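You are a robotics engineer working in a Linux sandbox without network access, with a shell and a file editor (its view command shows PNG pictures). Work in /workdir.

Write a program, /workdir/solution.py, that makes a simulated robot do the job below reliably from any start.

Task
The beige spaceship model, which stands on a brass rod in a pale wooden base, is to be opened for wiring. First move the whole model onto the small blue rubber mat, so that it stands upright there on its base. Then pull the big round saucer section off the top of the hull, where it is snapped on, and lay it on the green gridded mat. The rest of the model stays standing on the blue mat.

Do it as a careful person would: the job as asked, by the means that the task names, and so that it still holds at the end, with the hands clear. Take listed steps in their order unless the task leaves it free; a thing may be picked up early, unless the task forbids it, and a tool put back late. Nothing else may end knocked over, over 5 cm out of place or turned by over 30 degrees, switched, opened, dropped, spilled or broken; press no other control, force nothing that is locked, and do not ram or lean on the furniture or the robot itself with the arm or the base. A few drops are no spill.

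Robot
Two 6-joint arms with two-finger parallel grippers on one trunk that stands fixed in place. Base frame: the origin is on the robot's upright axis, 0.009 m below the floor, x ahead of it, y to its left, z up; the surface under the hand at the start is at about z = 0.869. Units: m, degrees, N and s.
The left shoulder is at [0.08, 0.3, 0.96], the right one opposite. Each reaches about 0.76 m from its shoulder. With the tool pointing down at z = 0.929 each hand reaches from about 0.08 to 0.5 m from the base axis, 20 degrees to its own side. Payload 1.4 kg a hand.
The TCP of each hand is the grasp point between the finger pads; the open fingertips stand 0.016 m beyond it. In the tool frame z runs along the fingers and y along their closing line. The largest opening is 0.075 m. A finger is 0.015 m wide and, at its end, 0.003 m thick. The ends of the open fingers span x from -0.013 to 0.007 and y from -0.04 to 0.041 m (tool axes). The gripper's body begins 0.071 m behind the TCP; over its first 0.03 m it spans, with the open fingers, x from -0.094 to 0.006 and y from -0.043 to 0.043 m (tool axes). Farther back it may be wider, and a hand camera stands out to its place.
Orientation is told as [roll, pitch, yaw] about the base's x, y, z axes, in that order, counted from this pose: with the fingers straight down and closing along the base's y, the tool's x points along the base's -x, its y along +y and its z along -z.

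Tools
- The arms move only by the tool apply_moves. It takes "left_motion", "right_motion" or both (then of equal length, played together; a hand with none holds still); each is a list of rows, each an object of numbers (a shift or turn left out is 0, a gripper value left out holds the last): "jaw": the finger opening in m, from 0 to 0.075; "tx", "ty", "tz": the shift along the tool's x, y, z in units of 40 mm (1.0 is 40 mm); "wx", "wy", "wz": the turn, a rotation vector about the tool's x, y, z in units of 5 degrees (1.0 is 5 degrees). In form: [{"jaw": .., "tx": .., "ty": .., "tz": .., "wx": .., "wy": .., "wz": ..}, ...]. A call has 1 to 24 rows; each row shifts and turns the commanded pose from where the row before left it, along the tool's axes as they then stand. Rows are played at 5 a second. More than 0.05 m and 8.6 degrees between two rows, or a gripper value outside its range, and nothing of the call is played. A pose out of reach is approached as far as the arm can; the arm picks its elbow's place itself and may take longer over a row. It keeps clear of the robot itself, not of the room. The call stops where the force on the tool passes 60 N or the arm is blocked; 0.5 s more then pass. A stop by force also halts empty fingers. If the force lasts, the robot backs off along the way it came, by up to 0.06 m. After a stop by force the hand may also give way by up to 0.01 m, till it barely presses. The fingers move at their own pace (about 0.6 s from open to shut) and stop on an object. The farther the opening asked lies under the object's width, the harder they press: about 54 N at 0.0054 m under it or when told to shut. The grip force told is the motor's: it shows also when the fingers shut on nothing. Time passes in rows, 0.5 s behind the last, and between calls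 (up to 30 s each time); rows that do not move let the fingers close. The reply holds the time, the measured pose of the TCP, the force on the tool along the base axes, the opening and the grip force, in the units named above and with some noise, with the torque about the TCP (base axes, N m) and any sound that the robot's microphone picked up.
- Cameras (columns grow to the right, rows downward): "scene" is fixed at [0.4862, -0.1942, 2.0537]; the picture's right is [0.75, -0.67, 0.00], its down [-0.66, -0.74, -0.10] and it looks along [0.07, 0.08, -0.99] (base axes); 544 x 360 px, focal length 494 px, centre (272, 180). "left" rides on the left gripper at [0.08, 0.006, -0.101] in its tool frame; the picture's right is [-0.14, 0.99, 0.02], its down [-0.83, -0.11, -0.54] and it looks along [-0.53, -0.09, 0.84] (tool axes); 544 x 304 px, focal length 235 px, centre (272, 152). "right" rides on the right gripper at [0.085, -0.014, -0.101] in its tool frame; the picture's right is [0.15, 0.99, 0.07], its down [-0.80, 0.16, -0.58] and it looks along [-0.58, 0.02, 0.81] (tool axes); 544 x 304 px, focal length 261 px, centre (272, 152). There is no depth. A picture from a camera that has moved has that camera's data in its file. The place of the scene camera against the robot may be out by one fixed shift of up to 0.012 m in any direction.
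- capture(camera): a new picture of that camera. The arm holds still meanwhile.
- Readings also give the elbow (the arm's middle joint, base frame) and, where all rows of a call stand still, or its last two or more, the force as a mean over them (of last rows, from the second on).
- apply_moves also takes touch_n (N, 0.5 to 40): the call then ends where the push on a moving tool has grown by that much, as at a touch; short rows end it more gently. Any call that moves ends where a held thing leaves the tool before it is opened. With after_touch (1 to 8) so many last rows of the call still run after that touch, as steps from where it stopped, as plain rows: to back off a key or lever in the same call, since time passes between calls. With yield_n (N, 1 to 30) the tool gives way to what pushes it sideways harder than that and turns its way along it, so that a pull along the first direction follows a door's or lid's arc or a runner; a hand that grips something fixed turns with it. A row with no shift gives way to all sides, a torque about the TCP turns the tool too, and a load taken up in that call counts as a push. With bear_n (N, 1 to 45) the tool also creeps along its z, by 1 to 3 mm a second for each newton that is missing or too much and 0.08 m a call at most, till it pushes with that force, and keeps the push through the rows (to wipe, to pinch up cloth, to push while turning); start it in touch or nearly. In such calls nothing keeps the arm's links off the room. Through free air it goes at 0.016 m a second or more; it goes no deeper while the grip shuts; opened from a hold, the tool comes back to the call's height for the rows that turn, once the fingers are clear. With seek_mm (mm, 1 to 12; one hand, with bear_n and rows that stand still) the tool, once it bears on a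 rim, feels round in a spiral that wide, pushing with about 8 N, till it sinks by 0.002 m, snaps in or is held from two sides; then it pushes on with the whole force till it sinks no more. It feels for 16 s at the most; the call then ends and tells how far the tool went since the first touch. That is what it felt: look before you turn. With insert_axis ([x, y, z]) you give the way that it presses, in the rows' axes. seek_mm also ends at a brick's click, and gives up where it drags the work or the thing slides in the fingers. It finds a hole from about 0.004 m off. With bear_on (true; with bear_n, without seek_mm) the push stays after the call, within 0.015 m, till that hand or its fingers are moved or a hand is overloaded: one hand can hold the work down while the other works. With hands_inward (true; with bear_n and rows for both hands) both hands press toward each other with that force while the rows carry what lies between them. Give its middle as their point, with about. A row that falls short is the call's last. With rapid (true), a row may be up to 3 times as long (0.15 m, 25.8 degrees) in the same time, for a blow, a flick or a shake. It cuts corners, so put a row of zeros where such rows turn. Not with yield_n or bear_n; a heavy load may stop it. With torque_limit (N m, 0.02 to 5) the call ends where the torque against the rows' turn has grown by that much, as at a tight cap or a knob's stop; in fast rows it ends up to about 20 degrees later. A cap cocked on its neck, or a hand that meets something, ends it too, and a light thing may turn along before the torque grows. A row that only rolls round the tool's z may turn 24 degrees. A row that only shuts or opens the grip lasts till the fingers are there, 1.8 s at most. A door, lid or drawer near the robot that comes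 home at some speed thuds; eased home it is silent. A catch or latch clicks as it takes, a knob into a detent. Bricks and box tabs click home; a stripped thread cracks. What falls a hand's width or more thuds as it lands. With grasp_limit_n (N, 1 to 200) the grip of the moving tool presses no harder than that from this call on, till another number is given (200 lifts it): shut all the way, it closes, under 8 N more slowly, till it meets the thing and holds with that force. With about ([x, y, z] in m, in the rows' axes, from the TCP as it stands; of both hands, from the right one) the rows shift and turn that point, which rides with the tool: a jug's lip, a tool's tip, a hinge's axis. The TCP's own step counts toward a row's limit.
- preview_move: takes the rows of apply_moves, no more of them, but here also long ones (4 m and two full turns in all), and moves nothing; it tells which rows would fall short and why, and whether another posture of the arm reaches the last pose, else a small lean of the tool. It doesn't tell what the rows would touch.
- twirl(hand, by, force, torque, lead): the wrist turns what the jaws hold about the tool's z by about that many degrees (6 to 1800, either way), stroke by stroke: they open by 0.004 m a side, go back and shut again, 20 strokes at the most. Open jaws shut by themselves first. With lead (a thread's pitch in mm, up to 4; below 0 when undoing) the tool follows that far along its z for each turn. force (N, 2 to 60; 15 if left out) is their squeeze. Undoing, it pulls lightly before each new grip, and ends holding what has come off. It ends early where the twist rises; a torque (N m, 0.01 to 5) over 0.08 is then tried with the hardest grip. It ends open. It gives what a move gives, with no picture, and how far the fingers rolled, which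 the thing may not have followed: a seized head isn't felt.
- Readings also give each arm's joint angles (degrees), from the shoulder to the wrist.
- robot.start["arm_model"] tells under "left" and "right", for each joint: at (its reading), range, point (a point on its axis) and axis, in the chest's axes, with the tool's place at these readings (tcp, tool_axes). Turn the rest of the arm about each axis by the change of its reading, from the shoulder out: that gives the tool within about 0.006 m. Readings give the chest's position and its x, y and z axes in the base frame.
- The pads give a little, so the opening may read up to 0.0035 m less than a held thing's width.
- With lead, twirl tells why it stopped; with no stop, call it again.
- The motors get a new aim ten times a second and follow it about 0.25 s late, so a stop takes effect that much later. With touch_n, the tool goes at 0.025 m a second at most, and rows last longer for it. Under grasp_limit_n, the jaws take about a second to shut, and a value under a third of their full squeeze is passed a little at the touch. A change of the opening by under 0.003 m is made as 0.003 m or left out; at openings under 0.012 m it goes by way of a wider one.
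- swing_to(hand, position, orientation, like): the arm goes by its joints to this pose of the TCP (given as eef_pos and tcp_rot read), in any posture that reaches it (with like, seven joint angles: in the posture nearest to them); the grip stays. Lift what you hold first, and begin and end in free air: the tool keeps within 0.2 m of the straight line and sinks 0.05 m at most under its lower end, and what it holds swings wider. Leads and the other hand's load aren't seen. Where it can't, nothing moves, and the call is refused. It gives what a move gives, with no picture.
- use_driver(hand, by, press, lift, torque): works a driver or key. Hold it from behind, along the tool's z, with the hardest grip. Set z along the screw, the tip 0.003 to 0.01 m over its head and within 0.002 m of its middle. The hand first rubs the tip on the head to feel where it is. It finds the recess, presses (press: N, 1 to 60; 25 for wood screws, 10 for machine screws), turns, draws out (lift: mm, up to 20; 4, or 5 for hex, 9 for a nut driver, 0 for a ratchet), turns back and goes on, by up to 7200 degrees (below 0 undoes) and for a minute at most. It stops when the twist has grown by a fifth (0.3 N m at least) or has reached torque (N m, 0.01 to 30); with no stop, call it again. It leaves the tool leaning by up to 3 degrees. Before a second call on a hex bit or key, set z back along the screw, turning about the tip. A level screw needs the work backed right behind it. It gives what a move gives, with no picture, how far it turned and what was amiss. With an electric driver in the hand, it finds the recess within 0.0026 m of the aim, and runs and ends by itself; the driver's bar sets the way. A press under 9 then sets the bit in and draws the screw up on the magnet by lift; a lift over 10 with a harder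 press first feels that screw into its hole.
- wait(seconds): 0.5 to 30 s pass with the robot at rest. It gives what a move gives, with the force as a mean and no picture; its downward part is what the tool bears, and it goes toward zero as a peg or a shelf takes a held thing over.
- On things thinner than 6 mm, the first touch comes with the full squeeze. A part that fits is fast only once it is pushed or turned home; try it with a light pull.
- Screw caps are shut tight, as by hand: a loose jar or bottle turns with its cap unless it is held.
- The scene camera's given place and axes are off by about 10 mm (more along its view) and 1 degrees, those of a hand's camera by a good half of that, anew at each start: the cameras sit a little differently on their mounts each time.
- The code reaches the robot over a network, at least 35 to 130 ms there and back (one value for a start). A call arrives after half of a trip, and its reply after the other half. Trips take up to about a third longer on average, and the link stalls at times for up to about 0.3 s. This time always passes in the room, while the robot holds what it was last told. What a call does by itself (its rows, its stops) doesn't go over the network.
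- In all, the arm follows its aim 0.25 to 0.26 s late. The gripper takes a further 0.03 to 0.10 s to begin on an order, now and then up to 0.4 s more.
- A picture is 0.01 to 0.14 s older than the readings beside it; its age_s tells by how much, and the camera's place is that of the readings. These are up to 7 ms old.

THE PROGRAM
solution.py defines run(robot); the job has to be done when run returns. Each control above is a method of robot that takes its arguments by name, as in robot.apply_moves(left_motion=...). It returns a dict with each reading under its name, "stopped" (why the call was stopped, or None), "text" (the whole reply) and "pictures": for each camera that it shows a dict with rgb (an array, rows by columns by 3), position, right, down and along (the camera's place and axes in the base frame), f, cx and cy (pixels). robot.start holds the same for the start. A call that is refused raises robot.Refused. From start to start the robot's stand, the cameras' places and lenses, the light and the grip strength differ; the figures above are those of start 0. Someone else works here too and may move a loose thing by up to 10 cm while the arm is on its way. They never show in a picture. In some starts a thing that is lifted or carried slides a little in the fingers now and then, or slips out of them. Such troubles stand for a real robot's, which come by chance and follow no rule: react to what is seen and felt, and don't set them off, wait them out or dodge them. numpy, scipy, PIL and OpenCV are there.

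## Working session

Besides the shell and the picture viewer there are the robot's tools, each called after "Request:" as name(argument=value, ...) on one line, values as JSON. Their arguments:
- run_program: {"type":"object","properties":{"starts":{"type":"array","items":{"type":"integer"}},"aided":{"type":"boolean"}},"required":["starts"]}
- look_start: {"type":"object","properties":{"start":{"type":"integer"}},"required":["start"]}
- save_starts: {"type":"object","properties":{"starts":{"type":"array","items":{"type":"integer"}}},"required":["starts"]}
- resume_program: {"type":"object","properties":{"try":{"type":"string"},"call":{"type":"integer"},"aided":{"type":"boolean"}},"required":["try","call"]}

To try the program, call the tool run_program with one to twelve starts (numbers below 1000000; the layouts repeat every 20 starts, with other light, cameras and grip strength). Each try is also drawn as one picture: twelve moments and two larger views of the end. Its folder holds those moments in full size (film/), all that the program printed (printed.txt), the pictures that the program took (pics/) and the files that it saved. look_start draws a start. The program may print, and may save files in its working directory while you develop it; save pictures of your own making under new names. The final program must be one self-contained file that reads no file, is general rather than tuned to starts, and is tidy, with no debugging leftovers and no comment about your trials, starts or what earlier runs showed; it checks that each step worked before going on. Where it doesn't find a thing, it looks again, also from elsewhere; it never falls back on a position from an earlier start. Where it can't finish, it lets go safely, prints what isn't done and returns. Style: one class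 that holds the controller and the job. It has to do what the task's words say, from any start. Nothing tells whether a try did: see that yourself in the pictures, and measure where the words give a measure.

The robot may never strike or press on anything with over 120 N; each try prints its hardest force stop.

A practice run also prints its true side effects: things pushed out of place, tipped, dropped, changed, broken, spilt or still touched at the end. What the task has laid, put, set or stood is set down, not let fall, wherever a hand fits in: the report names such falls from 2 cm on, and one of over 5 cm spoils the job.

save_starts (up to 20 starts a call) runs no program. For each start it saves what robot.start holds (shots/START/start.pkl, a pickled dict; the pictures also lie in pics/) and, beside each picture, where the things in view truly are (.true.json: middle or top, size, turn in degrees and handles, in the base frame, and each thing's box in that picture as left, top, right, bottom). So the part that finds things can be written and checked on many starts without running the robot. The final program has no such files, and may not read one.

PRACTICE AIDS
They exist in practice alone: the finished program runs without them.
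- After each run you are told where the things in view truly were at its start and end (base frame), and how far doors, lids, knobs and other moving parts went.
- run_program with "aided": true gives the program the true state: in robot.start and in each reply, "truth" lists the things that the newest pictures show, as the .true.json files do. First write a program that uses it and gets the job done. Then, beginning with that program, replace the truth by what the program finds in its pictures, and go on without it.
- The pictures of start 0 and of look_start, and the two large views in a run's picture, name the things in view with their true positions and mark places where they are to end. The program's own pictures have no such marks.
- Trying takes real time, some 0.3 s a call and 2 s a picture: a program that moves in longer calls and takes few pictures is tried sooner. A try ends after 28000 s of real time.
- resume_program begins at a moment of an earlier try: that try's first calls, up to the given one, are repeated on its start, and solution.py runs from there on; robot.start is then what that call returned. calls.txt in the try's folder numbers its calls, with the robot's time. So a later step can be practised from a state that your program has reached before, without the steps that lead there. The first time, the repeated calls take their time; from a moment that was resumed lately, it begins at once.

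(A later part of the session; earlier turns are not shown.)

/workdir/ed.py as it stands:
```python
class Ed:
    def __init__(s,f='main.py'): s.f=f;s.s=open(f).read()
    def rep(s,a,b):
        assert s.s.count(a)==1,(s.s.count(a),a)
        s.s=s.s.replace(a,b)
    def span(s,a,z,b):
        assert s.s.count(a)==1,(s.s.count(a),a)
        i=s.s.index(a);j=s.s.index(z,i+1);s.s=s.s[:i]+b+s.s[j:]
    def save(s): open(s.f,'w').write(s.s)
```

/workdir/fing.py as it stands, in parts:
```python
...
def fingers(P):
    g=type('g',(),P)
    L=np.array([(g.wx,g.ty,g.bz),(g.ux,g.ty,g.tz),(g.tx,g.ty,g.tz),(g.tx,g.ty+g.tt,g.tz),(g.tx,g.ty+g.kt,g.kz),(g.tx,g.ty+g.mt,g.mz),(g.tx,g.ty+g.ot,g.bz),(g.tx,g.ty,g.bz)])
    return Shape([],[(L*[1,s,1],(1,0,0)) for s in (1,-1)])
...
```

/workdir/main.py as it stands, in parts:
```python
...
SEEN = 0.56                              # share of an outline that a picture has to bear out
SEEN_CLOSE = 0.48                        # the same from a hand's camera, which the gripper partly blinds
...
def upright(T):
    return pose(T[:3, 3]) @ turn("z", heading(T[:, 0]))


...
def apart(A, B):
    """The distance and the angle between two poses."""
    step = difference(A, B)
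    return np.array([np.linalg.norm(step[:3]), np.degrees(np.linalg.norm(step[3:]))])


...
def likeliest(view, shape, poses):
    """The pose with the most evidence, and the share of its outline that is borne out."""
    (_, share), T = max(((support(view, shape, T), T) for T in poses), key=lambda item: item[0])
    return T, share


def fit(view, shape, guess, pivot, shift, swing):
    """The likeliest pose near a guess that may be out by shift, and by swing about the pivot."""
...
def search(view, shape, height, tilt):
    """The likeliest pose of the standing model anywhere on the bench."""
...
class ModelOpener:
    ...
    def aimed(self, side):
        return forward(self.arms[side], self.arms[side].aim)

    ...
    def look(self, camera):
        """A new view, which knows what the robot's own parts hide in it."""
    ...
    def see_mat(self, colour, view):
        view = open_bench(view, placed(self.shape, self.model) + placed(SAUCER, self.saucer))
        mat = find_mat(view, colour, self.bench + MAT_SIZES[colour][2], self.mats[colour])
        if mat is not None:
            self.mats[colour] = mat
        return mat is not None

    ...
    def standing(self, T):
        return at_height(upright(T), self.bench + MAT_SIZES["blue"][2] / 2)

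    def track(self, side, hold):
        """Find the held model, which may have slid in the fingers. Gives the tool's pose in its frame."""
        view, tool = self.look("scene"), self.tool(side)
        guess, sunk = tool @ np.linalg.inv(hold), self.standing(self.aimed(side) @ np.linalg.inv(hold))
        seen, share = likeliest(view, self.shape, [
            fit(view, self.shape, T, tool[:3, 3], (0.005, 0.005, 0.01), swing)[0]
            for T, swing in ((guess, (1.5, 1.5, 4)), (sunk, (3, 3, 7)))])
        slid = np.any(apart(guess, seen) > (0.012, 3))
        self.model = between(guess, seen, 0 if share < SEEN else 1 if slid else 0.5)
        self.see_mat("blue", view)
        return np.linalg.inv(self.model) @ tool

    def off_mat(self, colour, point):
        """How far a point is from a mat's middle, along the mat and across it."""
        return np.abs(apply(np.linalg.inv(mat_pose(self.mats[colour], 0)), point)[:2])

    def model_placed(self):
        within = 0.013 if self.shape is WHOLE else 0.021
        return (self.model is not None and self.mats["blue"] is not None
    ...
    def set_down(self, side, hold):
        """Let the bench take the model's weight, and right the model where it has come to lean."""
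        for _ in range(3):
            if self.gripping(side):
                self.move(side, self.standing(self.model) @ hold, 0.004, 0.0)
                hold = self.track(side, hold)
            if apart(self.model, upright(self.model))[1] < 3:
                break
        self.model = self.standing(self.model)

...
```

View /workdir/runs/045_start55507/fit_053_29.jpg

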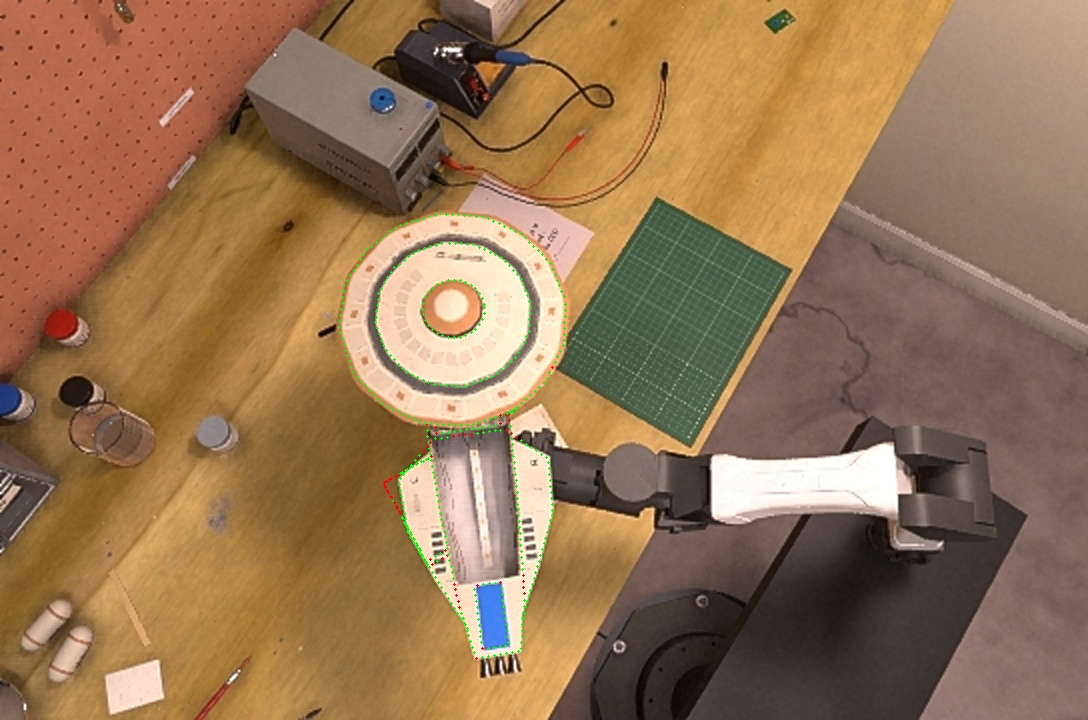

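View /workdir/runs/045_start55507/fit_030_16.jpg

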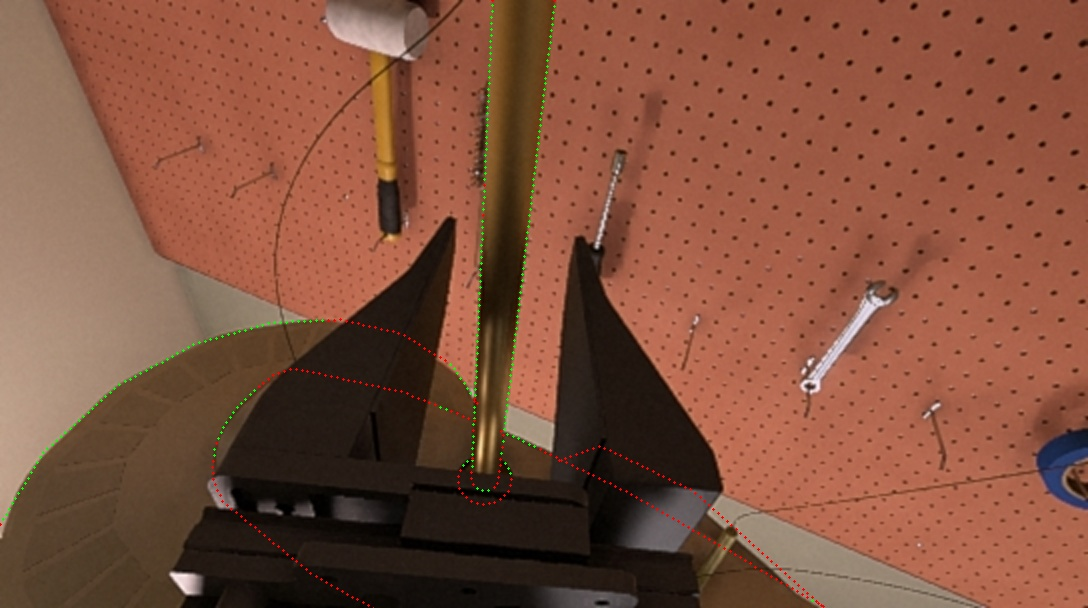

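View /workdir/runs/045_start55507/film.png

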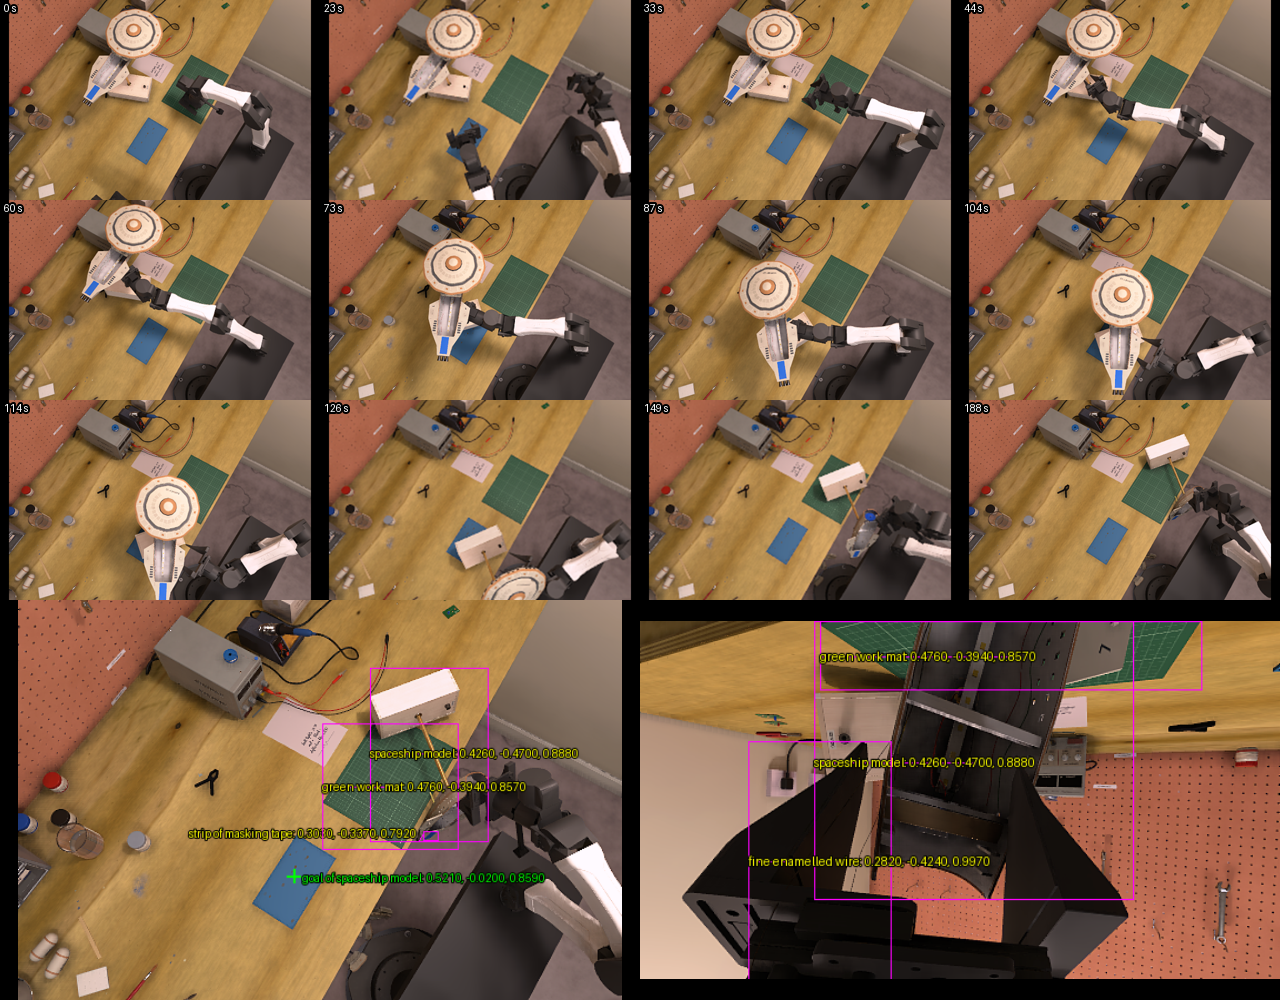

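```bash
cd /workdir && ls runs/045_start55507/pics | grep png | tr '\n' ' '; ls runs/045_start55507/film; ls runs/044_start55507/pics | grep png | tr '\n' ' '; for s in 51102 59915 61016; do echo == $s; grep -E "track|plan_carry|let_go|TRUTH moved spaceship" runs/045_start$s/log.txt | cut -c1-250 | grep -v "=let_go" | grep -v TRUTH; done
```

```text
000_left.png 000_right.png 000_scene.png 004_left.png 008_right.png 009_scene.png 012_scene.png 013_left.png 017_scene.png 018_right.png 019_scene.png 021_scene.png 022_right.png 025_scene.png 026_right.png 029_scene.png 030_right.png 033_scene.png 034_right.png 045_scene.png 047_scene.png 050_scene.png 052_scene.png 054_scene.png 056_scene.png 059_scene.png 061_scene.png 063_scene.png 069_scene.png 072_scene.png 075_scene.png 077_scene.png 080_scene.png 082_scene.png 085_scene.png 087_scene.png 088_right.png 092_scene.png 097_scene.png 101_right.png 104_left.png 106_right.png 109_left.png 00_0s.png
01_23s.png
02_33s.png
03_44s.png
04_60s.png
05_73s.png
06_87s.png
07_104s.png
08_114s.png
09_126s.png
10_149s.png
11_188s.png
000_left.png 000_right.png 000_scene.png 004_left.png 008_right.png 009_scene.png 012_scene.png 013_left.png 017_scene.png 018_right.png 019_scene.png 021_scene.png 022_right.png 025_scene.png 026_right.png 029_scene.png 030_right.png 033_scene.png 034_right.png 042_scene.png 045_scene.png 047_scene.png 049_scene.png 051_scene.png 056_scene.png 059_scene.png 061_scene.png 063_scene.png 065_scene.png 067_scene.png 074_scene.png 076_scene.png 077_right.png 080_scene.png 081_right.png 083_scene.png 084_right.png 087_scene.png 088_right.png 097_scene.png 100_scene.png 103_scene.png 105_scene.png 107_scene.png 109_scene.png 117_scene.png 120_scene.png 121_right.png 124_scene.png 125_right.png 127_scene.png 128_right.png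 131_scene.png 132_right.png 142_scene.png 146_scene.png 149_scene.png 152_scene.png 155_scene.png 157_scene.png 159_scene.png 166_scene.png 170_scene.png 171_right.png 174_scene.png 175_right.png 178_scene.png 179_right.png 183_scene.png 184_right.png 193_scene.png 197_scene.png 200_scene.png 203_scene.png 207_scene.png 209_scene.png 211_scene.png 217_scene.png 219_scene.png 222_scene.png 224_scene.png 225_right.png 228_scene.png 229_right.png 231_scene.png 232_right.png 234_scene.png 235_right.png 244_scene.png 248_scene.png 251_scene.png 254_scene.png 257_scene.png 259_scene.png 261_scene.png 263_scene.png 270_scene.png == 51102
[ 15]  plan_carry -> (left,H[0.008 0.01  0.202]az60 dip-0.0,-48.477) 
[ 37]   track left H[0.009 0.011 0.205]az60 dip-0.2 -> H[0.009 0.012 0.208]az60 dip-0.6 T[0.75  0.07  0.874][  1.1   1.2 -88.1] bench 0.8545 vs true [5. 3. 0.] yaw -89.0 tilt 2 foot [0.868, 1.225]
[ 39]   track left H[0.009 0.012 0.208]az60 dip-0.6 -> H[0.008 0.013 0.21 ]az60 dip-0.8 T[0.712 0.096 0.879][  0.    0.8 -81.6] bench 0.8545 vs true [ 4.  4. -0.] yaw -82.0 tilt 1 foot [0.878, 1.229]
[ 41]   track left H[0.008 0.013 0.21 ]az60 dip-0.8 -> H[0.011 0.018 0.213]az60 dip-4.0 T[0.661 0.126 0.882][ -2.4   1.9 -75.2] bench 0.8545 vs true [ 3.  3. -0.] yaw -76.0 tilt 3 foot [0.874, 1.241]
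[ 43]   track left H[0.011 0.018 0.213]az60 dip-4.0 -> H[0.011 0.018 0.214]az60 dip-4.0 T[0.629 0.153 0.884][  0.1   0.1 -68.4] bench 0.8545 vs true [ 3.  3. -2.] yaw -69.0 tilt 0 foot [0.886, 1.232]
[ 45]   track left H[0.011 0.018 0.214]az60 dip-4.0 -> H[0.012 0.018 0.214]az60 dip-4.0 T[0.597 0.179 0.885][  0.2   0.1 -61.7] bench 0.8545 vs true [ 2.  4. -3.] yaw -62.0 tilt 0 foot [0.888, 1.235]
[ 48]   track left H[0.012 0.018 0.214]az60 dip-4.0 -> H[0.012 0.018 0.214]az60 dip-4.0 T[0.562 0.205 0.884][  0.    0.2 -55.1] bench 0.8545 vs true [ 2.  4. -4.] yaw -56.0 tilt 0 foot [0.887, 1.233]
[ 50]   track left H[0.012 0.018 0.214]az60 dip-4.0 -> H[0.013 0.018 0.214]az60 dip-3.9 T[0.53  0.228 0.884][ -0.3  -0.  -48.4] bench 0.8545 vs true [ 1.  4. -4.] yaw -49.0 tilt 0 foot [0.886, 1.233]
[ 54]   track left H[0.013 0.018 0.214]az60 dip-3.9 -> H[0.015 0.023 0.214]az60 dip-6.3 T[0.516 0.227 0.86 ][ -2.    1.5 -48.6] bench 0.8545 vs true [ 1.  3. -3.] yaw -49.0 tilt 2 foot [0.857, 1.218]
[ 54]  let_go left H[0.008 0.01  0.202]az60 dip-0.0
[ 59]  plan_carry -> (left,H[0.008 0.01  0.202]az60 dip-0.0,-43.457) 
[ 82]   track left H[0.008 0.012 0.202]az60 dip-0.3 -> H[0.009 0.01  0.205]az60 dip-0.8 T[0.517 0.239 0.883][  0.6   1.  -53.4] bench 0.8552 vs true [-0.  5. -4.] yaw -54.0 tilt 1 foot [0.883, 1.238]
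[ 85]   track left H[0.009 0.01  0.205]az60 dip-0.8 -> H[0.009 0.009 0.205]az60 dip-1.0 T[0.531 0.235 0.884][ -0.1   0.4 -43.2] bench 0.8552 vs true [-0.  5. -4.] yaw -44.0 tilt 1 foot [0.887, 1.236]
[ 89]   track left H[0.009 0.009 0.205]az60 dip-1.0 -> H[0.01  0.01  0.205]az60 dip-0.8 T[0.53  0.231 0.858][ -0.1  -0.  -43.4] bench 0.8552 vs true [ 1.  5. -4.] yaw -44.0 tilt 0 foot [0.86, 1.207]
[ 89]  let_go left H[0.008 0.01  0.202]az60 dip-0.0
[140]  let_go left H[0.007 0.008 0.202]az60 dip-0.0
== 59915
[ 15]  plan_carry -> (right,H[0.008 0.01  0.202]az60 dip-0.0,-46.616) 
[ 40]   track right H[0.008 0.011 0.203]az60 dip0.0 -> H[0.003 0.01  0.24 ]az62 dip-8.8 T[ 0.737 -0.172  0.867][ -3.3   6.4 -88.3] bench 0.8583 vs true [5. 1. 1.] yaw -88.0 tilt 7 foot [0.847, 1.24]
[ 42]   track right H[0.003 0.01  0.24 ]az62 dip-8.8 -> H[0.004 0.01  0.24 ]az62 dip-8.6 T[ 0.738 -0.172  0.857][ -0.1   0.  -88.4] bench 0.8583 vs true [ 5. -0. -0.] yaw -89.0 tilt 0 foot [0.857, 1.203]
[ 42]  let_go right H[0.008 0.01  0.202]az60 dip-0.0
[ 48]  plan_carry -> (right,H[0.007 0.01  0.202]az65 dip-0.0,-41.511) 
[ 75]   track right H[0.007 0.012 0.203]az65 dip-0.2 -> H[0.007 0.011 0.205]az65 dip-0.3 T[ 0.741 -0.162  0.879][ -0.1   0.8 -92. ] bench 0.8579 vs true [5. 3. 2.] yaw -92.0 tilt 1 foot [0.875, 1.226]
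[ 78]   track right H[0.007 0.011 0.205]az65 dip-0.3 -> H[0.006 0.011 0.206]az65 dip-0.3 T[ 0.698 -0.138  0.886][ -0.1  -0.1 -81.9] bench 0.8579 vs true [4. 4. 1.] yaw -82.0 tilt 0 foot [0.884, 1.231]
[ 80]   track right H[0.006 0.011 0.206]az65 dip-0.3 -> H[0.006 0.01  0.207]az65 dip-0.4 T[ 0.666 -0.116  0.887][ -0.1   0.1 -74.2] bench 0.8579 vs true [ 5.  3. -1.] yaw -74.0 tilt 0 foot [0.886, 1.233]
[ 82]   track right H[0.006 0.01  0.207]az65 dip-0.4 -> H[0.006 0.01  0.207]az66 dip-0.5 T[ 0.632 -0.093  0.889][  0.1   0.1 -66.1] bench 0.8579 vs true [ 5.  3. -1.] yaw -66.0 tilt 0 foot [0.889, 1.236]
[ 84]   track right H[0.006 0.01  0.207]az66 dip-0.5 -> H[0.007 0.009 0.207]az66 dip-0.6 T[ 0.599 -0.072  0.889][  0.4  -0.1 -58.3] bench 0.8579 vs true [ 5.  4. -1.] yaw -58.0 tilt 0 foot [0.889, 1.237]
[ 86]   track right H[0.007 0.009 0.207]az66 dip-0.6 -> H[0.007 0.009 0.206]az66 dip-0.7 T[ 0.564 -0.051  0.89 ][  0.2  -0.3 -49.9] bench 0.8579 vs true [ 5.  4. -2.] yaw -50.0 tilt 0 foot [0.89, 1.237]
[ 88]   track right H[0.007 0.009 0.206]az66 dip-0.7 -> H[0.008 0.009 0.206]az66 dip-0.6 T[ 0.53  -0.028  0.891][  0.5  -0.1 -41.4] bench 0.8579 vs true [ 4.  5. -2.] yaw -41.0 tilt 1 foot [0.89, 1.239]
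[ 92]   track right H[0.008 0.009 0.206]az66 dip-0.6 -> H[0.01  0.008 0.205]az66 dip-0.4 T[ 0.525 -0.031  0.858][ -0.5   0.4 -41.2] bench 0.8579 vs true [ 5.  4. -4.] yaw -41.0 tilt 0 foot [0.861, 1.208]
[ 92]  let_go right H[0.007 0.01  0.202]az65 dip-0.0
[147]  let_go left H[0.008 0.007 0.202]az50 dip-0.0
== 61016
[ 15]  plan_carry -> (right,H[0.004 0.011 0.202]az75 dip-0.0,-54.957) 
[ 38]   track right H[0.005 0.01  0.203]az75 dip0.1 -> H[0.004 0.01  0.206]az75 dip-0.2 T[ 0.753 -0.135  0.886][  0.4   1.3 -94.9] bench 0.8619 vs true [ 8. -1. -1.] yaw -94.0 tilt 2 foot [0.884, 1.238]
[ 41]   track right H[0.004 0.01  0.206]az75 dip-0.2 -> H[0.003 0.007 0.206]az75 dip-0.2 T[ 0.722 -0.105  0.89 ][ -0.3   0.4 -88.6] bench 0.8619 vs true [ 4.  3. -3.] yaw -88.0 tilt 1 foot [0.891, 1.241]
[ 43]   track right H[0.003 0.007 0.206]az75 dip-0.2 -> H[0.002 0.005 0.206]az75 dip-0.3 T[ 0.691 -0.075  0.892][ -0.3   0.1 -82.1] bench 0.8619 vs true [ 5.  2. -4.] yaw -82.0 tilt 0 foot [0.895, 1.242]
[ 45]   track right H[0.002 0.005 0.206]az75 dip-0.3 -> H[0.002 0.003 0.206]az75 dip-0.3 T[ 0.658 -0.043  0.891][ -0.3  -0.  -75.3] bench 0.8619 vs true [ 7.  3. -4.] yaw -75.0 tilt 0 foot [0.894, 1.241]
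[ 47]   track right H[0.002 0.003 0.206]az75 dip-0.3 -> H[0.002 0.003 0.206]az75 dip-0.5 T[ 0.624 -0.013  0.892][ -0.4   0.  -68.8] bench 0.8619 vs true [ 8.  3. -4.] yaw -68.0 tilt 0 foot [0.895, 1.242]
[ 49]   track right H[0.002 0.003 0.206]az75 dip-0.5 -> H[0.002 0.004 0.208]az75 dip-0.7 T[0.589 0.018 0.892][ -0.3   0.1 -61.8] bench 0.8619 vs true [10.  3. -4.] yaw -61.0 tilt 0 foot [0.894, 1.241]
[ 51]   track right H[0.002 0.004 0.208]az75 dip-0.7 -> H[0.003 0.004 0.209]az75 dip-0.8 T[0.555 0.049 0.892][ -0.3   0.1 -55. ] bench 0.8619 vs true [ 9.  5. -4.] yaw -54.0 tilt 0 foot [0.896, 1.243]
[ 56]   track right H[0.003 0.004 0.209]az75 dip-0.8 -> H[0.003 0.003 0.208]az75 dip-0.5 T[0.553 0.049 0.862][ -0.7   0.2 -55.1] bench 0.8619 vs true [10.  5. -8.] yaw -54.0 tilt 0 foot [0.869, 1.216]
[ 56]  let_go right H[0.004 0.011 0.202]az75 dip-0.0
[110]  let_go left H[0.007 0.008 0.202]az60 dip-0.0
```

View /workdir/runs/045_start55507/fit_080_45.jpg

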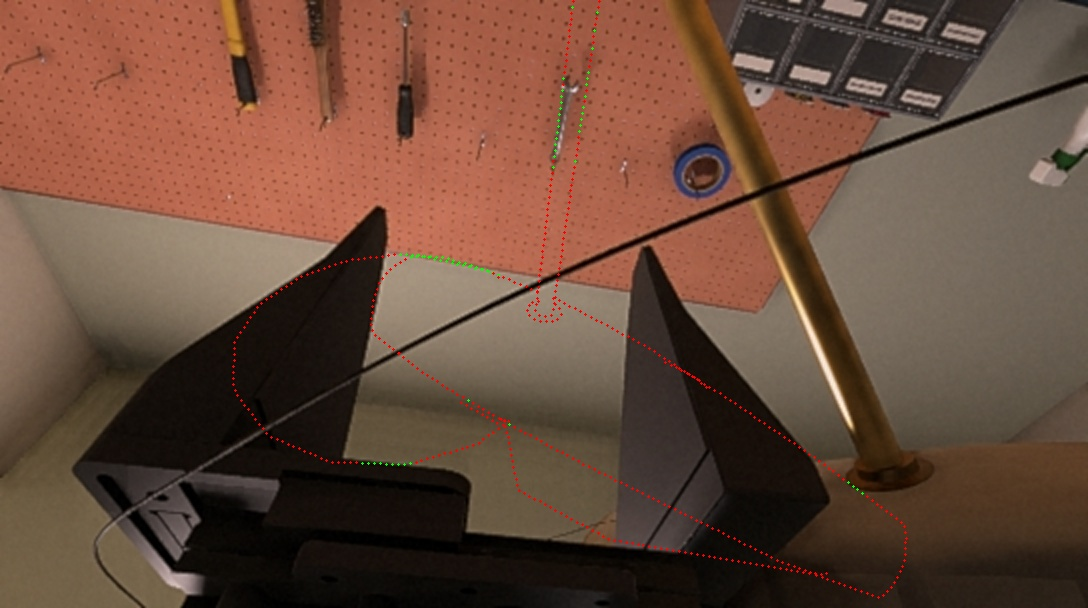

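```bash
cd /workdir && sed -n 50,66p runs/045_start55507/calls.txt | cut -c1-200; grep -A14 -E "^#### (58|59|60|61) " runs/045_start55507/raw.txt | cut -c1-900 | grep -E "####|right_eef|right_tcp"; cat exp.py | head -60
```

```text
50 76.0 s capture
51 79.0 s apply_moves
52 80.0 s apply_moves
53 80.0 s capture
54 82.7 s apply_moves
55 82.8 s capture
56 86.8 s apply_moves
57 86.9 s capture
58 89.1 s apply_moves
59 90.9 s apply_moves
60 93.9 s apply_moves
61 95.1 s apply_moves
62 95.1 s capture
63 103.9 s apply_moves
64 104.2 s capture
65 105.5 s apply_moves
66 106.5 s apply_moves
#### 58 apply_moves {'right_motion': [{'jaw': 0.034}, {'tx': 0.0}], 'grasp_limit_n': 24} 
right_eef_pos: [0.5411, -0.0274, 1.075]
right_tcp_rot: [-63.0, -81.6, 86.9]
#### 59 apply_moves {'right_motion': [{'tx': 0.016, 'ty': 0.024, 'tz': 0.011, 'wx': -0.028, 'wy': -0.127, 'wz': 0.076}, {'tx': 0.032, 'ty': 0.047, 'tz': 0.017, 'wx': -0.059, 'wy': -0.254, 'wz': 0.15}, {'tx': 0.05, 'ty': 0.07, 'tz': 0.027, 'wx': -0.087, 'wy': -0.381, 'wz': 0.225}, {'tx': 0.036, 'ty': 0.046, 'tz': 0.019, 'wx': -0.057, 'wy': -0.254, 'wz': 0.151}, {'tx': 0.018, 'ty': 0.023, 'tz': 0.007, 'wx': -0.03, 'wy': -0.127, 'wz': 0.075}, {'tx': 0.0}]} 
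right_eef_pos: [0.5429, -0.0148, 1.0702]
right_tcp_rot: [-114.2, -84.9, 139.9]
#### 60 apply_moves {'right_motion': [{'tx': -0.004, 'ty': 0.002, 'tz': -0.111, 'wx': -0.0, 'wy': 0.0, 'wz': 0.001}, {'tx': -0.007, 'ty': 0.003, 'tz': -0.222, 'wx': 0.0, 'wy': 0.0, 'wz': 0.001}, {'tx': -0.013, 'ty': 0.005, 'tz': -0.333, 'wx': 0.0, 'wy': 0.0, 'wz': 0.002}, {'tx': -0.012, 'ty': 0.005, 'tz': -0.333, 'wx': 0.0, 'wy': 0.0, 'wz': 0.002}, {'tx': -0.014, 'ty': 0.005, 'tz': -0.333, 'wx': 0.0, 'wy': 0.0, 'wz': 0.003}, {'tx': -0.013, 'ty': 0.005, 'tz': -0.333, 'wx': 0.0, 'wy': 0.0, 'wz': 0.003}, {'tx': -0.012, 'ty': 0.005, 'tz': -0.333, 'wx': 0.0, 'wy': 0.0, 'wz': 0.003}, {'tx': -0.016, 'ty': 0.006, 'tz': -0.333, 'wx': 0.0, 'wy': 0.0, 'wz': 0.003}, {'tx': -0.017, 'ty': 0.006, 'tz': -0.333, 'wx': 0.0, 'wy': 0.001, 'wz': 0.004}, {'tx': -0.009, 'ty': 0.004, 'tz': -0.222, 'wx': 0.0, 'wy': 0.0, 'wz': 0.003}, {'tx': -0.003, 'ty': 0.001, 'tz': -0.111, 'wx': 0.0, 'wy': 0.0, 'wz': 0.001}, {
right_eef_pos: [0.4369, -0.0622, 1.0647]
right_tcp_rot: [-110.3, -85.0, 137.0]
#### 61 apply_moves {'right_motion': [{'jaw': 0.075}, {'tx': 0.0}], 'grasp_limit_n': 50} 
right_eef_pos: [0.4364, -0.0626, 1.0637]
right_tcp_rot: [-109.4, -85.1, 136.0]
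AM={'left': {'at': [0.35, 7.83, 0.0, 118.26, 53.68, 89.62, -0.27], 'range': [[-148.0, 173.0], [-88.0, 118.0], [0.0, 0.0], [2.0, 175.0], [-88.0, 88.0], [2.0, 178.0], [-118.0, 118.0]], 'point': [[0.06, 0.3, -0.0409], [0.08, 0.2999, 0.0], [0.08, 0.2999, 0.0], [0.116, 0.2996, 0.2615], [0.3493, 0.2982, 0.1657], [0.3891, 0.298, 0.0918], [0.3497, 0.298, 0.0564]], 'axis': [[0.0, 0.0, -1.0], [0.0061, 1.0, 0.0], [0.0, 0.0, 0.0], [0.0061, 1.0, 0.0], [0.0061, 1.0, 0.0], [1.0, -0.0061, 0.0038], [-0.0037, 0.0067, 1.0]], 'slides': [False, False, False, False, False, False, False], 'tcp': [0.3062, 0.2976, -0.0748], 'tool_axes': [[-0.9999, 0.0109, -0.0038], [0.0109, 0.9999, -0.0067], [0.0037, -0.0067, -1.0]]}, 'right': {'at': [-0.25, 7.98, 0.0, 118.39, 53.49, 90.3, -0.19], 'range': [[-148.0, 173.0], [-88.0, 118.0], [0.0, 0.0], [2.0, 175.0], [-88.0, 88.0], [2.0, 178.0], [-118.0, 118.0]], 'point': [[0.06, -0.3, -0.0409], [0.08, -0.3001, 0.0], [0.08, -0.3001, 0.0], [0.1167, -0.3002, 0.2614], [0.3495, -0.3012, 0.1645], [0.3892, -0.3014, 0.0905], [0.3498, -0.3014, 0.0552]], 'axis': [[0.0, 0.0, 1.0], [0.0043, 1.0, 0.0], [0.0, 0.0, 0.0], [0.0043, 1.0, 0.0], [0.0043, 1.0, 0.0], [-1.0, 0.0043, -0.0024], [0.0023, -0.0053, -1.0]], 'slides': [False, False, False, False, False, False, False], 'tcp': [0.3061, -0.3021, -0.0759], 'tool_axes': [[-1.0, 0.0009, -0.0024], [0.0009, 1.0, -0.0053], [0.0023, -0.0053, -1.0]]}}
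KJ=np.array([80,80,80,10,10,10.])
class X:
    def __init__(s,robot):
        np.set_printoptions(precision=3,suppress=True,linewidth=200)
        s.robot=robot; s.r=robot.start
        s.A={h:Arm(s.r.get('arm_model',AM)[h],np.array(s.r['chest position'])) for h in ['left','right']}
        s.q={h:s.qm(h) for h in s.A}      # wanted joints
        s.qc={h:s.qm(h) for h in s.A}     # commanded joints
        s.bias={h:np.zeros(6) for h in s.A}
        s.W={h:np.zeros(6) for h in s.A}
    def pose(s,h): return np.array(s.r[h+'_eef_pos']),rpy2R(s.r[h+'_tcp_rot'])
    def aim(s,h): return s.A[h].fk(s.q[h])
    def J(s,h,q):
        pp,RR,P,A=s.A[h].fk(q,True)
        return np.vstack([np.cross(A,pp-P).T,A.T])
    def qm(s,h): return s.A[h].ik(*s.pose(h),np.array(s.r[h+'_joint angles'])[[0,1,3,4,5,6]])[0]
    def show(s,tag,*hs):
        for h in hs:
            p,R=s.pose(h);z=R[:,2]
            az=np.degrees(np.arctan2(z[1],z[0]));dip=-np.degrees(np.arcsin(z[2]))
            roll=np.degrees(Rot.from_matrix(toolR(az,dip).T@R).as_rotvec()[2])
            F=s.r.get(h+'_mean force',s.r[h+'_ft_force']);q=s.qm(h)
            tau=-s.J(h,q).T@np.r_[F,s.r[h+'_torque']]
            print(f"{tag:6s} t={s.r['time']} {h[0]} {p} e{np.round((p-s.aim(h)[0])*1000)} az{az:.1f} dip{dip:.1f} ro{roll:.1f} F{np.round(F,1)} T{s.r[h+'_torque']} w{s.r[h+'_grip_width']} {s.r['stopped'] or ''}"+(f"\n        dq{np.round(s.qc[h]-q,1)} tau{np.round(tau,2)}" if s.verbose else ''))
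        for l in s.r['text'].split('\n'):
            if not l.startswith(('left_','right_','time','chest')) and 'joints allow' not in l: print('    >',l)
    verbose=False
    def rows(s,h,qs):
        out=[];p0,Ra=s.A[h].fk(s.qc[h])
        for q in qs:
            p,R=s.A[h].fk(q)
            out.append(dict(zip(['tx','ty','tz','wx','wy','wz'],map(float,np.r_[Ra.T@(p-p0)/0.04,np.degrees(Rot.from_matrix(Ra.T@R).as_rotvec())/5]))))
            p0,Ra=p,R
        s.qc[h]=qs[-1]
        return out
    def play(s,h,qs,W=None,tag='go',jaw=None,**k):
        W0=s.W[h];W=W0 if W is None else np.r_[W,np.zeros(6-len(W))]
        qc=[q+s.bias[h]+np.degrees(s.J(h,q).T@(W0+(W-W0)*(i+1)/len(qs))/KJ) for i,q in enumerate(qs)]
        rows=s.rows(h,qc)+[{'tx':0}]*3
        if jaw is not None: rows[0]['jaw']=jaw
        s.q[h]=qs[-1];s.W[h]=W
        for i in range(0,len(rows),24): s.r=s.robot.apply_moves(**{h+'_motion':rows[i:i+24]},**k)
        s.show(tag,h)
    def go(s,h,p,R=None,v=0.02,n=1,w=4,**k):
        p0,Ra=s.aim(h);p=np.array(p,float);R=Ra if R is None else R
        rv=Rot.from_matrix(Ra.T@R).as_rotvec()
        n=int(max(n,np.ceil(np.linalg.norm(p-p0)/v),np.ceil(np.degrees(np.linalg.norm(rv))/w)))
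        q=s.q[h];qs=[]
        for t in np.arange(1,n+1)/n:
            q,e=s.A[h].ik(p0+(p-p0)*t,Ra@Rot.from_rotvec(rv*t).as_matrix(),q);qs.append(q)
            if e>0.002: print('IK!',t,e,q)
        s.play(h,qs,**k)
    def by(s,h,d,**k): s.go(h,s.aim(h)[0]+d,**k)
    def trim(s,h,g=1.0):
        s.bias[h]+=g*(s.q[h]-s.qm(h));s.play(h,[s.q[h]],tag='trim')
    def jaw(s,h,w,**k):
        s.r=s.robot.apply_moves(**{h+'_motion':[{'jaw':w}]+[{'tx':0}]*3},**k);s.show('jaw',h)
    def swing(s,h,p,R):
        q,e=s.A[h].ik(np.array(p),R,s.q[h]);q0=s.q[h];n=int(np.abs(q-q0).sum()/8)+1
```

```bash
cd /workdir && python3 - <<'E'
from PIL import Image
d='runs/044_start55507/pics/'
n=['034_right','077_right','081_right','084_right','088_right','121_right','132_right','171_right','184_right','225_right','232_right','235_right']
W=Image.new('RGB',(544*3,304*4))
for i,x in enumerate(n): W.paste(Image.open(d+x+'.png').convert('RGB'),(i%3*544,i//3*304))
W.save('/tmp/a.png')
E
```

```text
(no output)
```

View /tmp/a.png

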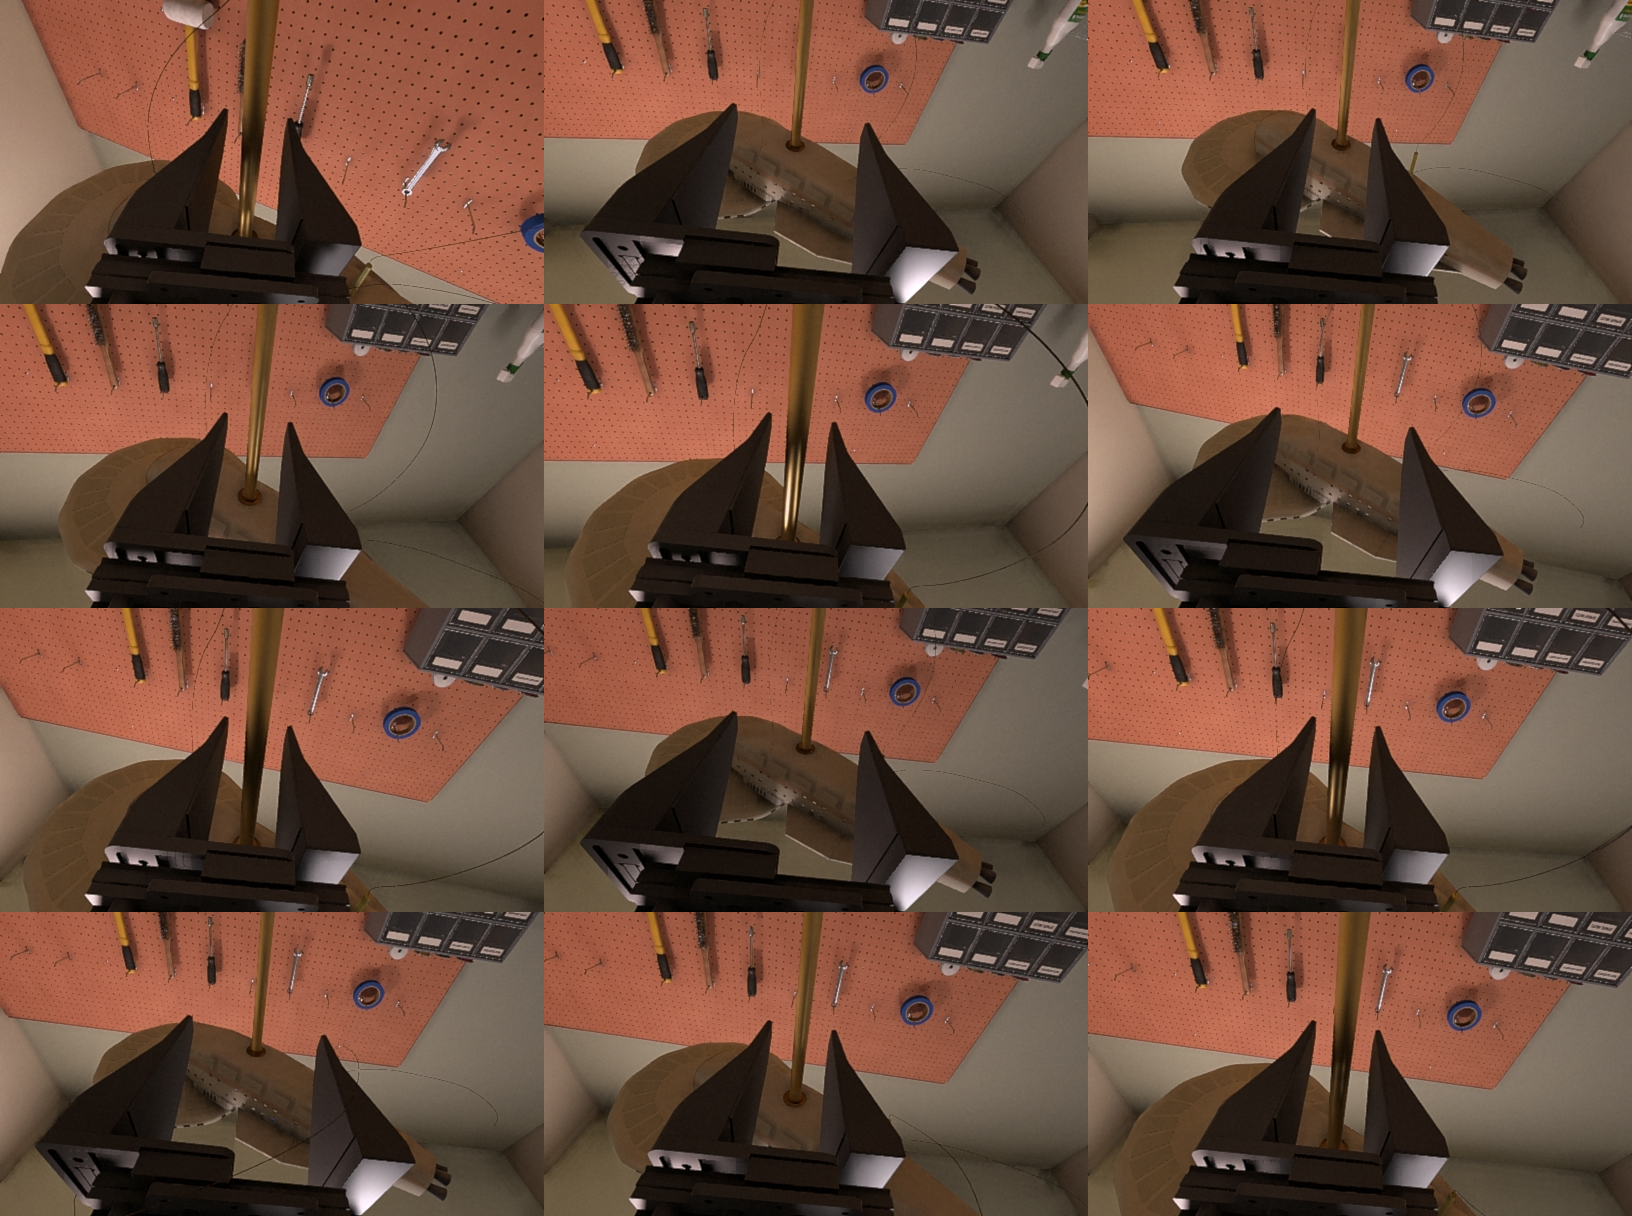

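```bash
cd /workdir && awk '/\[ 5[1-9]\]/' runs/045_start51102/log.txt | cut -c1-230 | grep -v see_mat; python3 - <<'E'
import glob,re
# model displacement during rod releases, all aided logs
for f in sorted(glob.glob('runs/0[34]*/log.txt')):
    L=open(f).read().split('\n'); on=False; out=[]
    for l in L:
        if re.search(r'\] +let_go .*0\.202',l): on=True; cur=[]
        if on and 'TRUTH moved spaceship' in l: cur.append(l[:5]+l.split('model')[1][:70])
        if on and '=let_go' in l:
            on=False
            if cur: out.append(cur)
    for c in out: print(f[5:-8],*c,sep='\n    ')
E
```

```text
[ 51]    TRUTH moved spaceship model [0.488, 0.262, 1.06] [0.481, 0.262, 1.045] yaw -49.0 tilt 2 [0.868, 1.222]
[ 51]    TRUTH moved saucer section [0.604, 0.141, 1.253] [0.603, 0.144, 1.236] yaw -49.0 tilt 2 [1.202, 1.271]
[ 51]   move left H[0.553 0.232 1.073]az12 dip-3.9 0.004 -> True err[-2.  0. 11.][-0.6 -1.1  0.4] F[ 0.6 -0.3 -3.3] w0.0075 g45.9
[ 52]   settle left 0.006 -> True err[-1.  0.  4.][-0.3 -0.5  0.4] F[ 1.8  0.  -1.6] w0.0075 g46.7
[ 52]  =carry -> H[0.013 0.018 0.214]az60 dip-3.9 
[ 52]  set_down left H[0.013 0.018 0.214]az60 dip-3.9
[ 53]   move left H[0.553 0.232 1.071]az12 dip-3.9 0.004 0.000 -> True err[-1. -1.  2.][ 0.5  0.2 -0.2] F[ 0.3 -0.3  1.7] w0.0075 g45.9
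[ 54]    fit T[0.516 0.227 0.86 ][ -2.    1.5 -48.6] share 0.81 moved[-5. -2. -1.][-0.6  2.4  0.1] vs true [ 1.  3. -3.] yaw -49.0 tilt 2 foot [0.857, 1.218]
[ 54]    fit T[0.516 0.226 0.86 ][ -2.    1.5 -48.6] share 0.81 moved[-5. -3.  1.][-0.2  2.5 -0.1] vs true [ 1.  3. -3.] yaw -49.0 tilt 2 foot [0.857, 1.218]
[ 54]   track left H[0.013 0.018 0.214]az60 dip-3.9 -> H[0.015 0.023 0.214]az60 dip-6.3 T[0.516 0.227 0.86 ][ -2.    1.5 -48.6] bench 0.8545 vs true [ 1.  3. -3.] yaw -49.0 tilt 2 foot [0.857, 1.218]
[ 54]  =set_down -> None 
[ 54]  let_go left H[0.008 0.01  0.202]az60 dip-0.0
[ 55]    TRUTH moved saucer section [0.606, 0.138, 1.225] [0.594, 0.131, 1.224] yaw -54.0 tilt 2 [1.188, 1.259]
[ 55]   set_jaw left 0.034 24 -> True err[-1. -1.  1.][ 0.6  0.5 -0.3] F[-0.5  0.   0. ] w0.0335 g0.1
[ 56]    TRUTH moved saucer section [0.594, 0.131, 1.224] [0.583, 0.137, 1.226] yaw -54.0 tilt 0 [1.195, 1.256]
[ 56]   move left H[0.528 0.227 1.059]az11 dip-0.0 0.008 -> True err[ 2.  0. -1.][ 0.3 -0.1  0.2] F[ 2.1 -0.1 -0.2] w0.0335 g0.1
[ 56]   settle left 0.005 -> True err[ 2.  0. -1.][ 0.3 -0.1  0.2] F[ 2.1 -0.1 -0.2] w0.0335 g0.1
[ 57]   move left H[0.411 0.204 1.059]az11 dip-0.0 0.015 -> True err[ 1. -0.  1.][-0.1 -0.2 -0. ] F[ 3.7  0.1 -2.4] w0.0335 g0.2
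[ 58]   set_jaw left 0.075 -> True err[ 1. -0.  1.][ 0.  -0.2  0.1] F[1.4 0.1 0.7] w0.075 g0.1
[ 58]  =let_go -> None 
[ 58] =move_model -> None 
[ 58] survey (model,saucer,blue mat,green mat)
[ 59]   fit T[0.516 0.232 0.856][ -0.1   0.1 -53.5] share 0.82 moved[ 0.  6. -1.][-0.   0.2 -4.8] vs true [-0.  4. -5.] yaw -54.0 tilt 0 foot [0.861, 1.206]
[ 59]  see_model scene ns -> True T[0.516 0.232 0.856][  0.    0.  -53.5] bench 0.8545 vs true [-1.  4. -5.] yaw -54.0 tilt 0 foot [0.861, 1.206]
[ 59] =survey -> None 
[ 59] move_model
[ 59]  plan_carry -> (left,H[0.008 0.01  0.202]az60 dip-0.0,-43.457) 
[ 59]  park right (T[0.524 0.232 0.858][  0.    0.  -48.5],T[0.531 0.231 0.859][  0.    0.  -43.5])
[ 59]  =park -> True 
[ 59]  take left H[0.008 0.01  0.202]az60 dip-0.0 rod
[ 59]   approach left H[0.008 0.01  0.202]az60 dip-0.0 0.034
045_start55507
    [ 59] [0.488, 0.001, 1.046] [0.471, 0.001, 1.036] yaw -53.0 tilt 2 [0.858, 
    [ 60] [0.471, 0.001, 1.036] [0.44, -0.012, 1.032] yaw -56.0 tilt 2 [0.852, 
```

```bash
cd /workdir && cp main.py main_v5.py && python3 - <<'E'
from ed import Ed
e=Ed()
e.span('    def track(self, side, hold):','    def off_mat(','''    def track(self, side, hold):
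        """Find the held model, which may have slid in the fingers. Gives the tool's pose in its frame.

        Its lean is taken from the hand's camera, since it hardly shows from above.
        """
        tool, lean = self.tool(side), 3
        self.model = tool @ np.linalg.inv(hold)
        guesses = [self.model, self.standing(self.aimed(side) @ np.linalg.inv(hold))]
        for camera, enough in ((side, SEEN_CLOSE), ("scene", SEEN)):
            view = self.look(camera)
            seen, share = likeliest(view, self.shape, [
                fit(view, self.shape, T, tool[:3, 3], (0.005, 0.005, 0.01), (lean, lean, 5))[0] for T in guesses])
            if share > enough:
                self.model, guesses, lean = seen, [seen], 0.15
        self.see_mat("blue", view)
        return np.linalg.inv(self.model) @ tool

''')
e.rep("if apart(self.model, upright(self.model))[1] < 3:","if apart(self.model, upright(self.model))[1] < 2:")
e.save()
E
cat main.py dbg.py > solution.py
```

```text
(no output)
```

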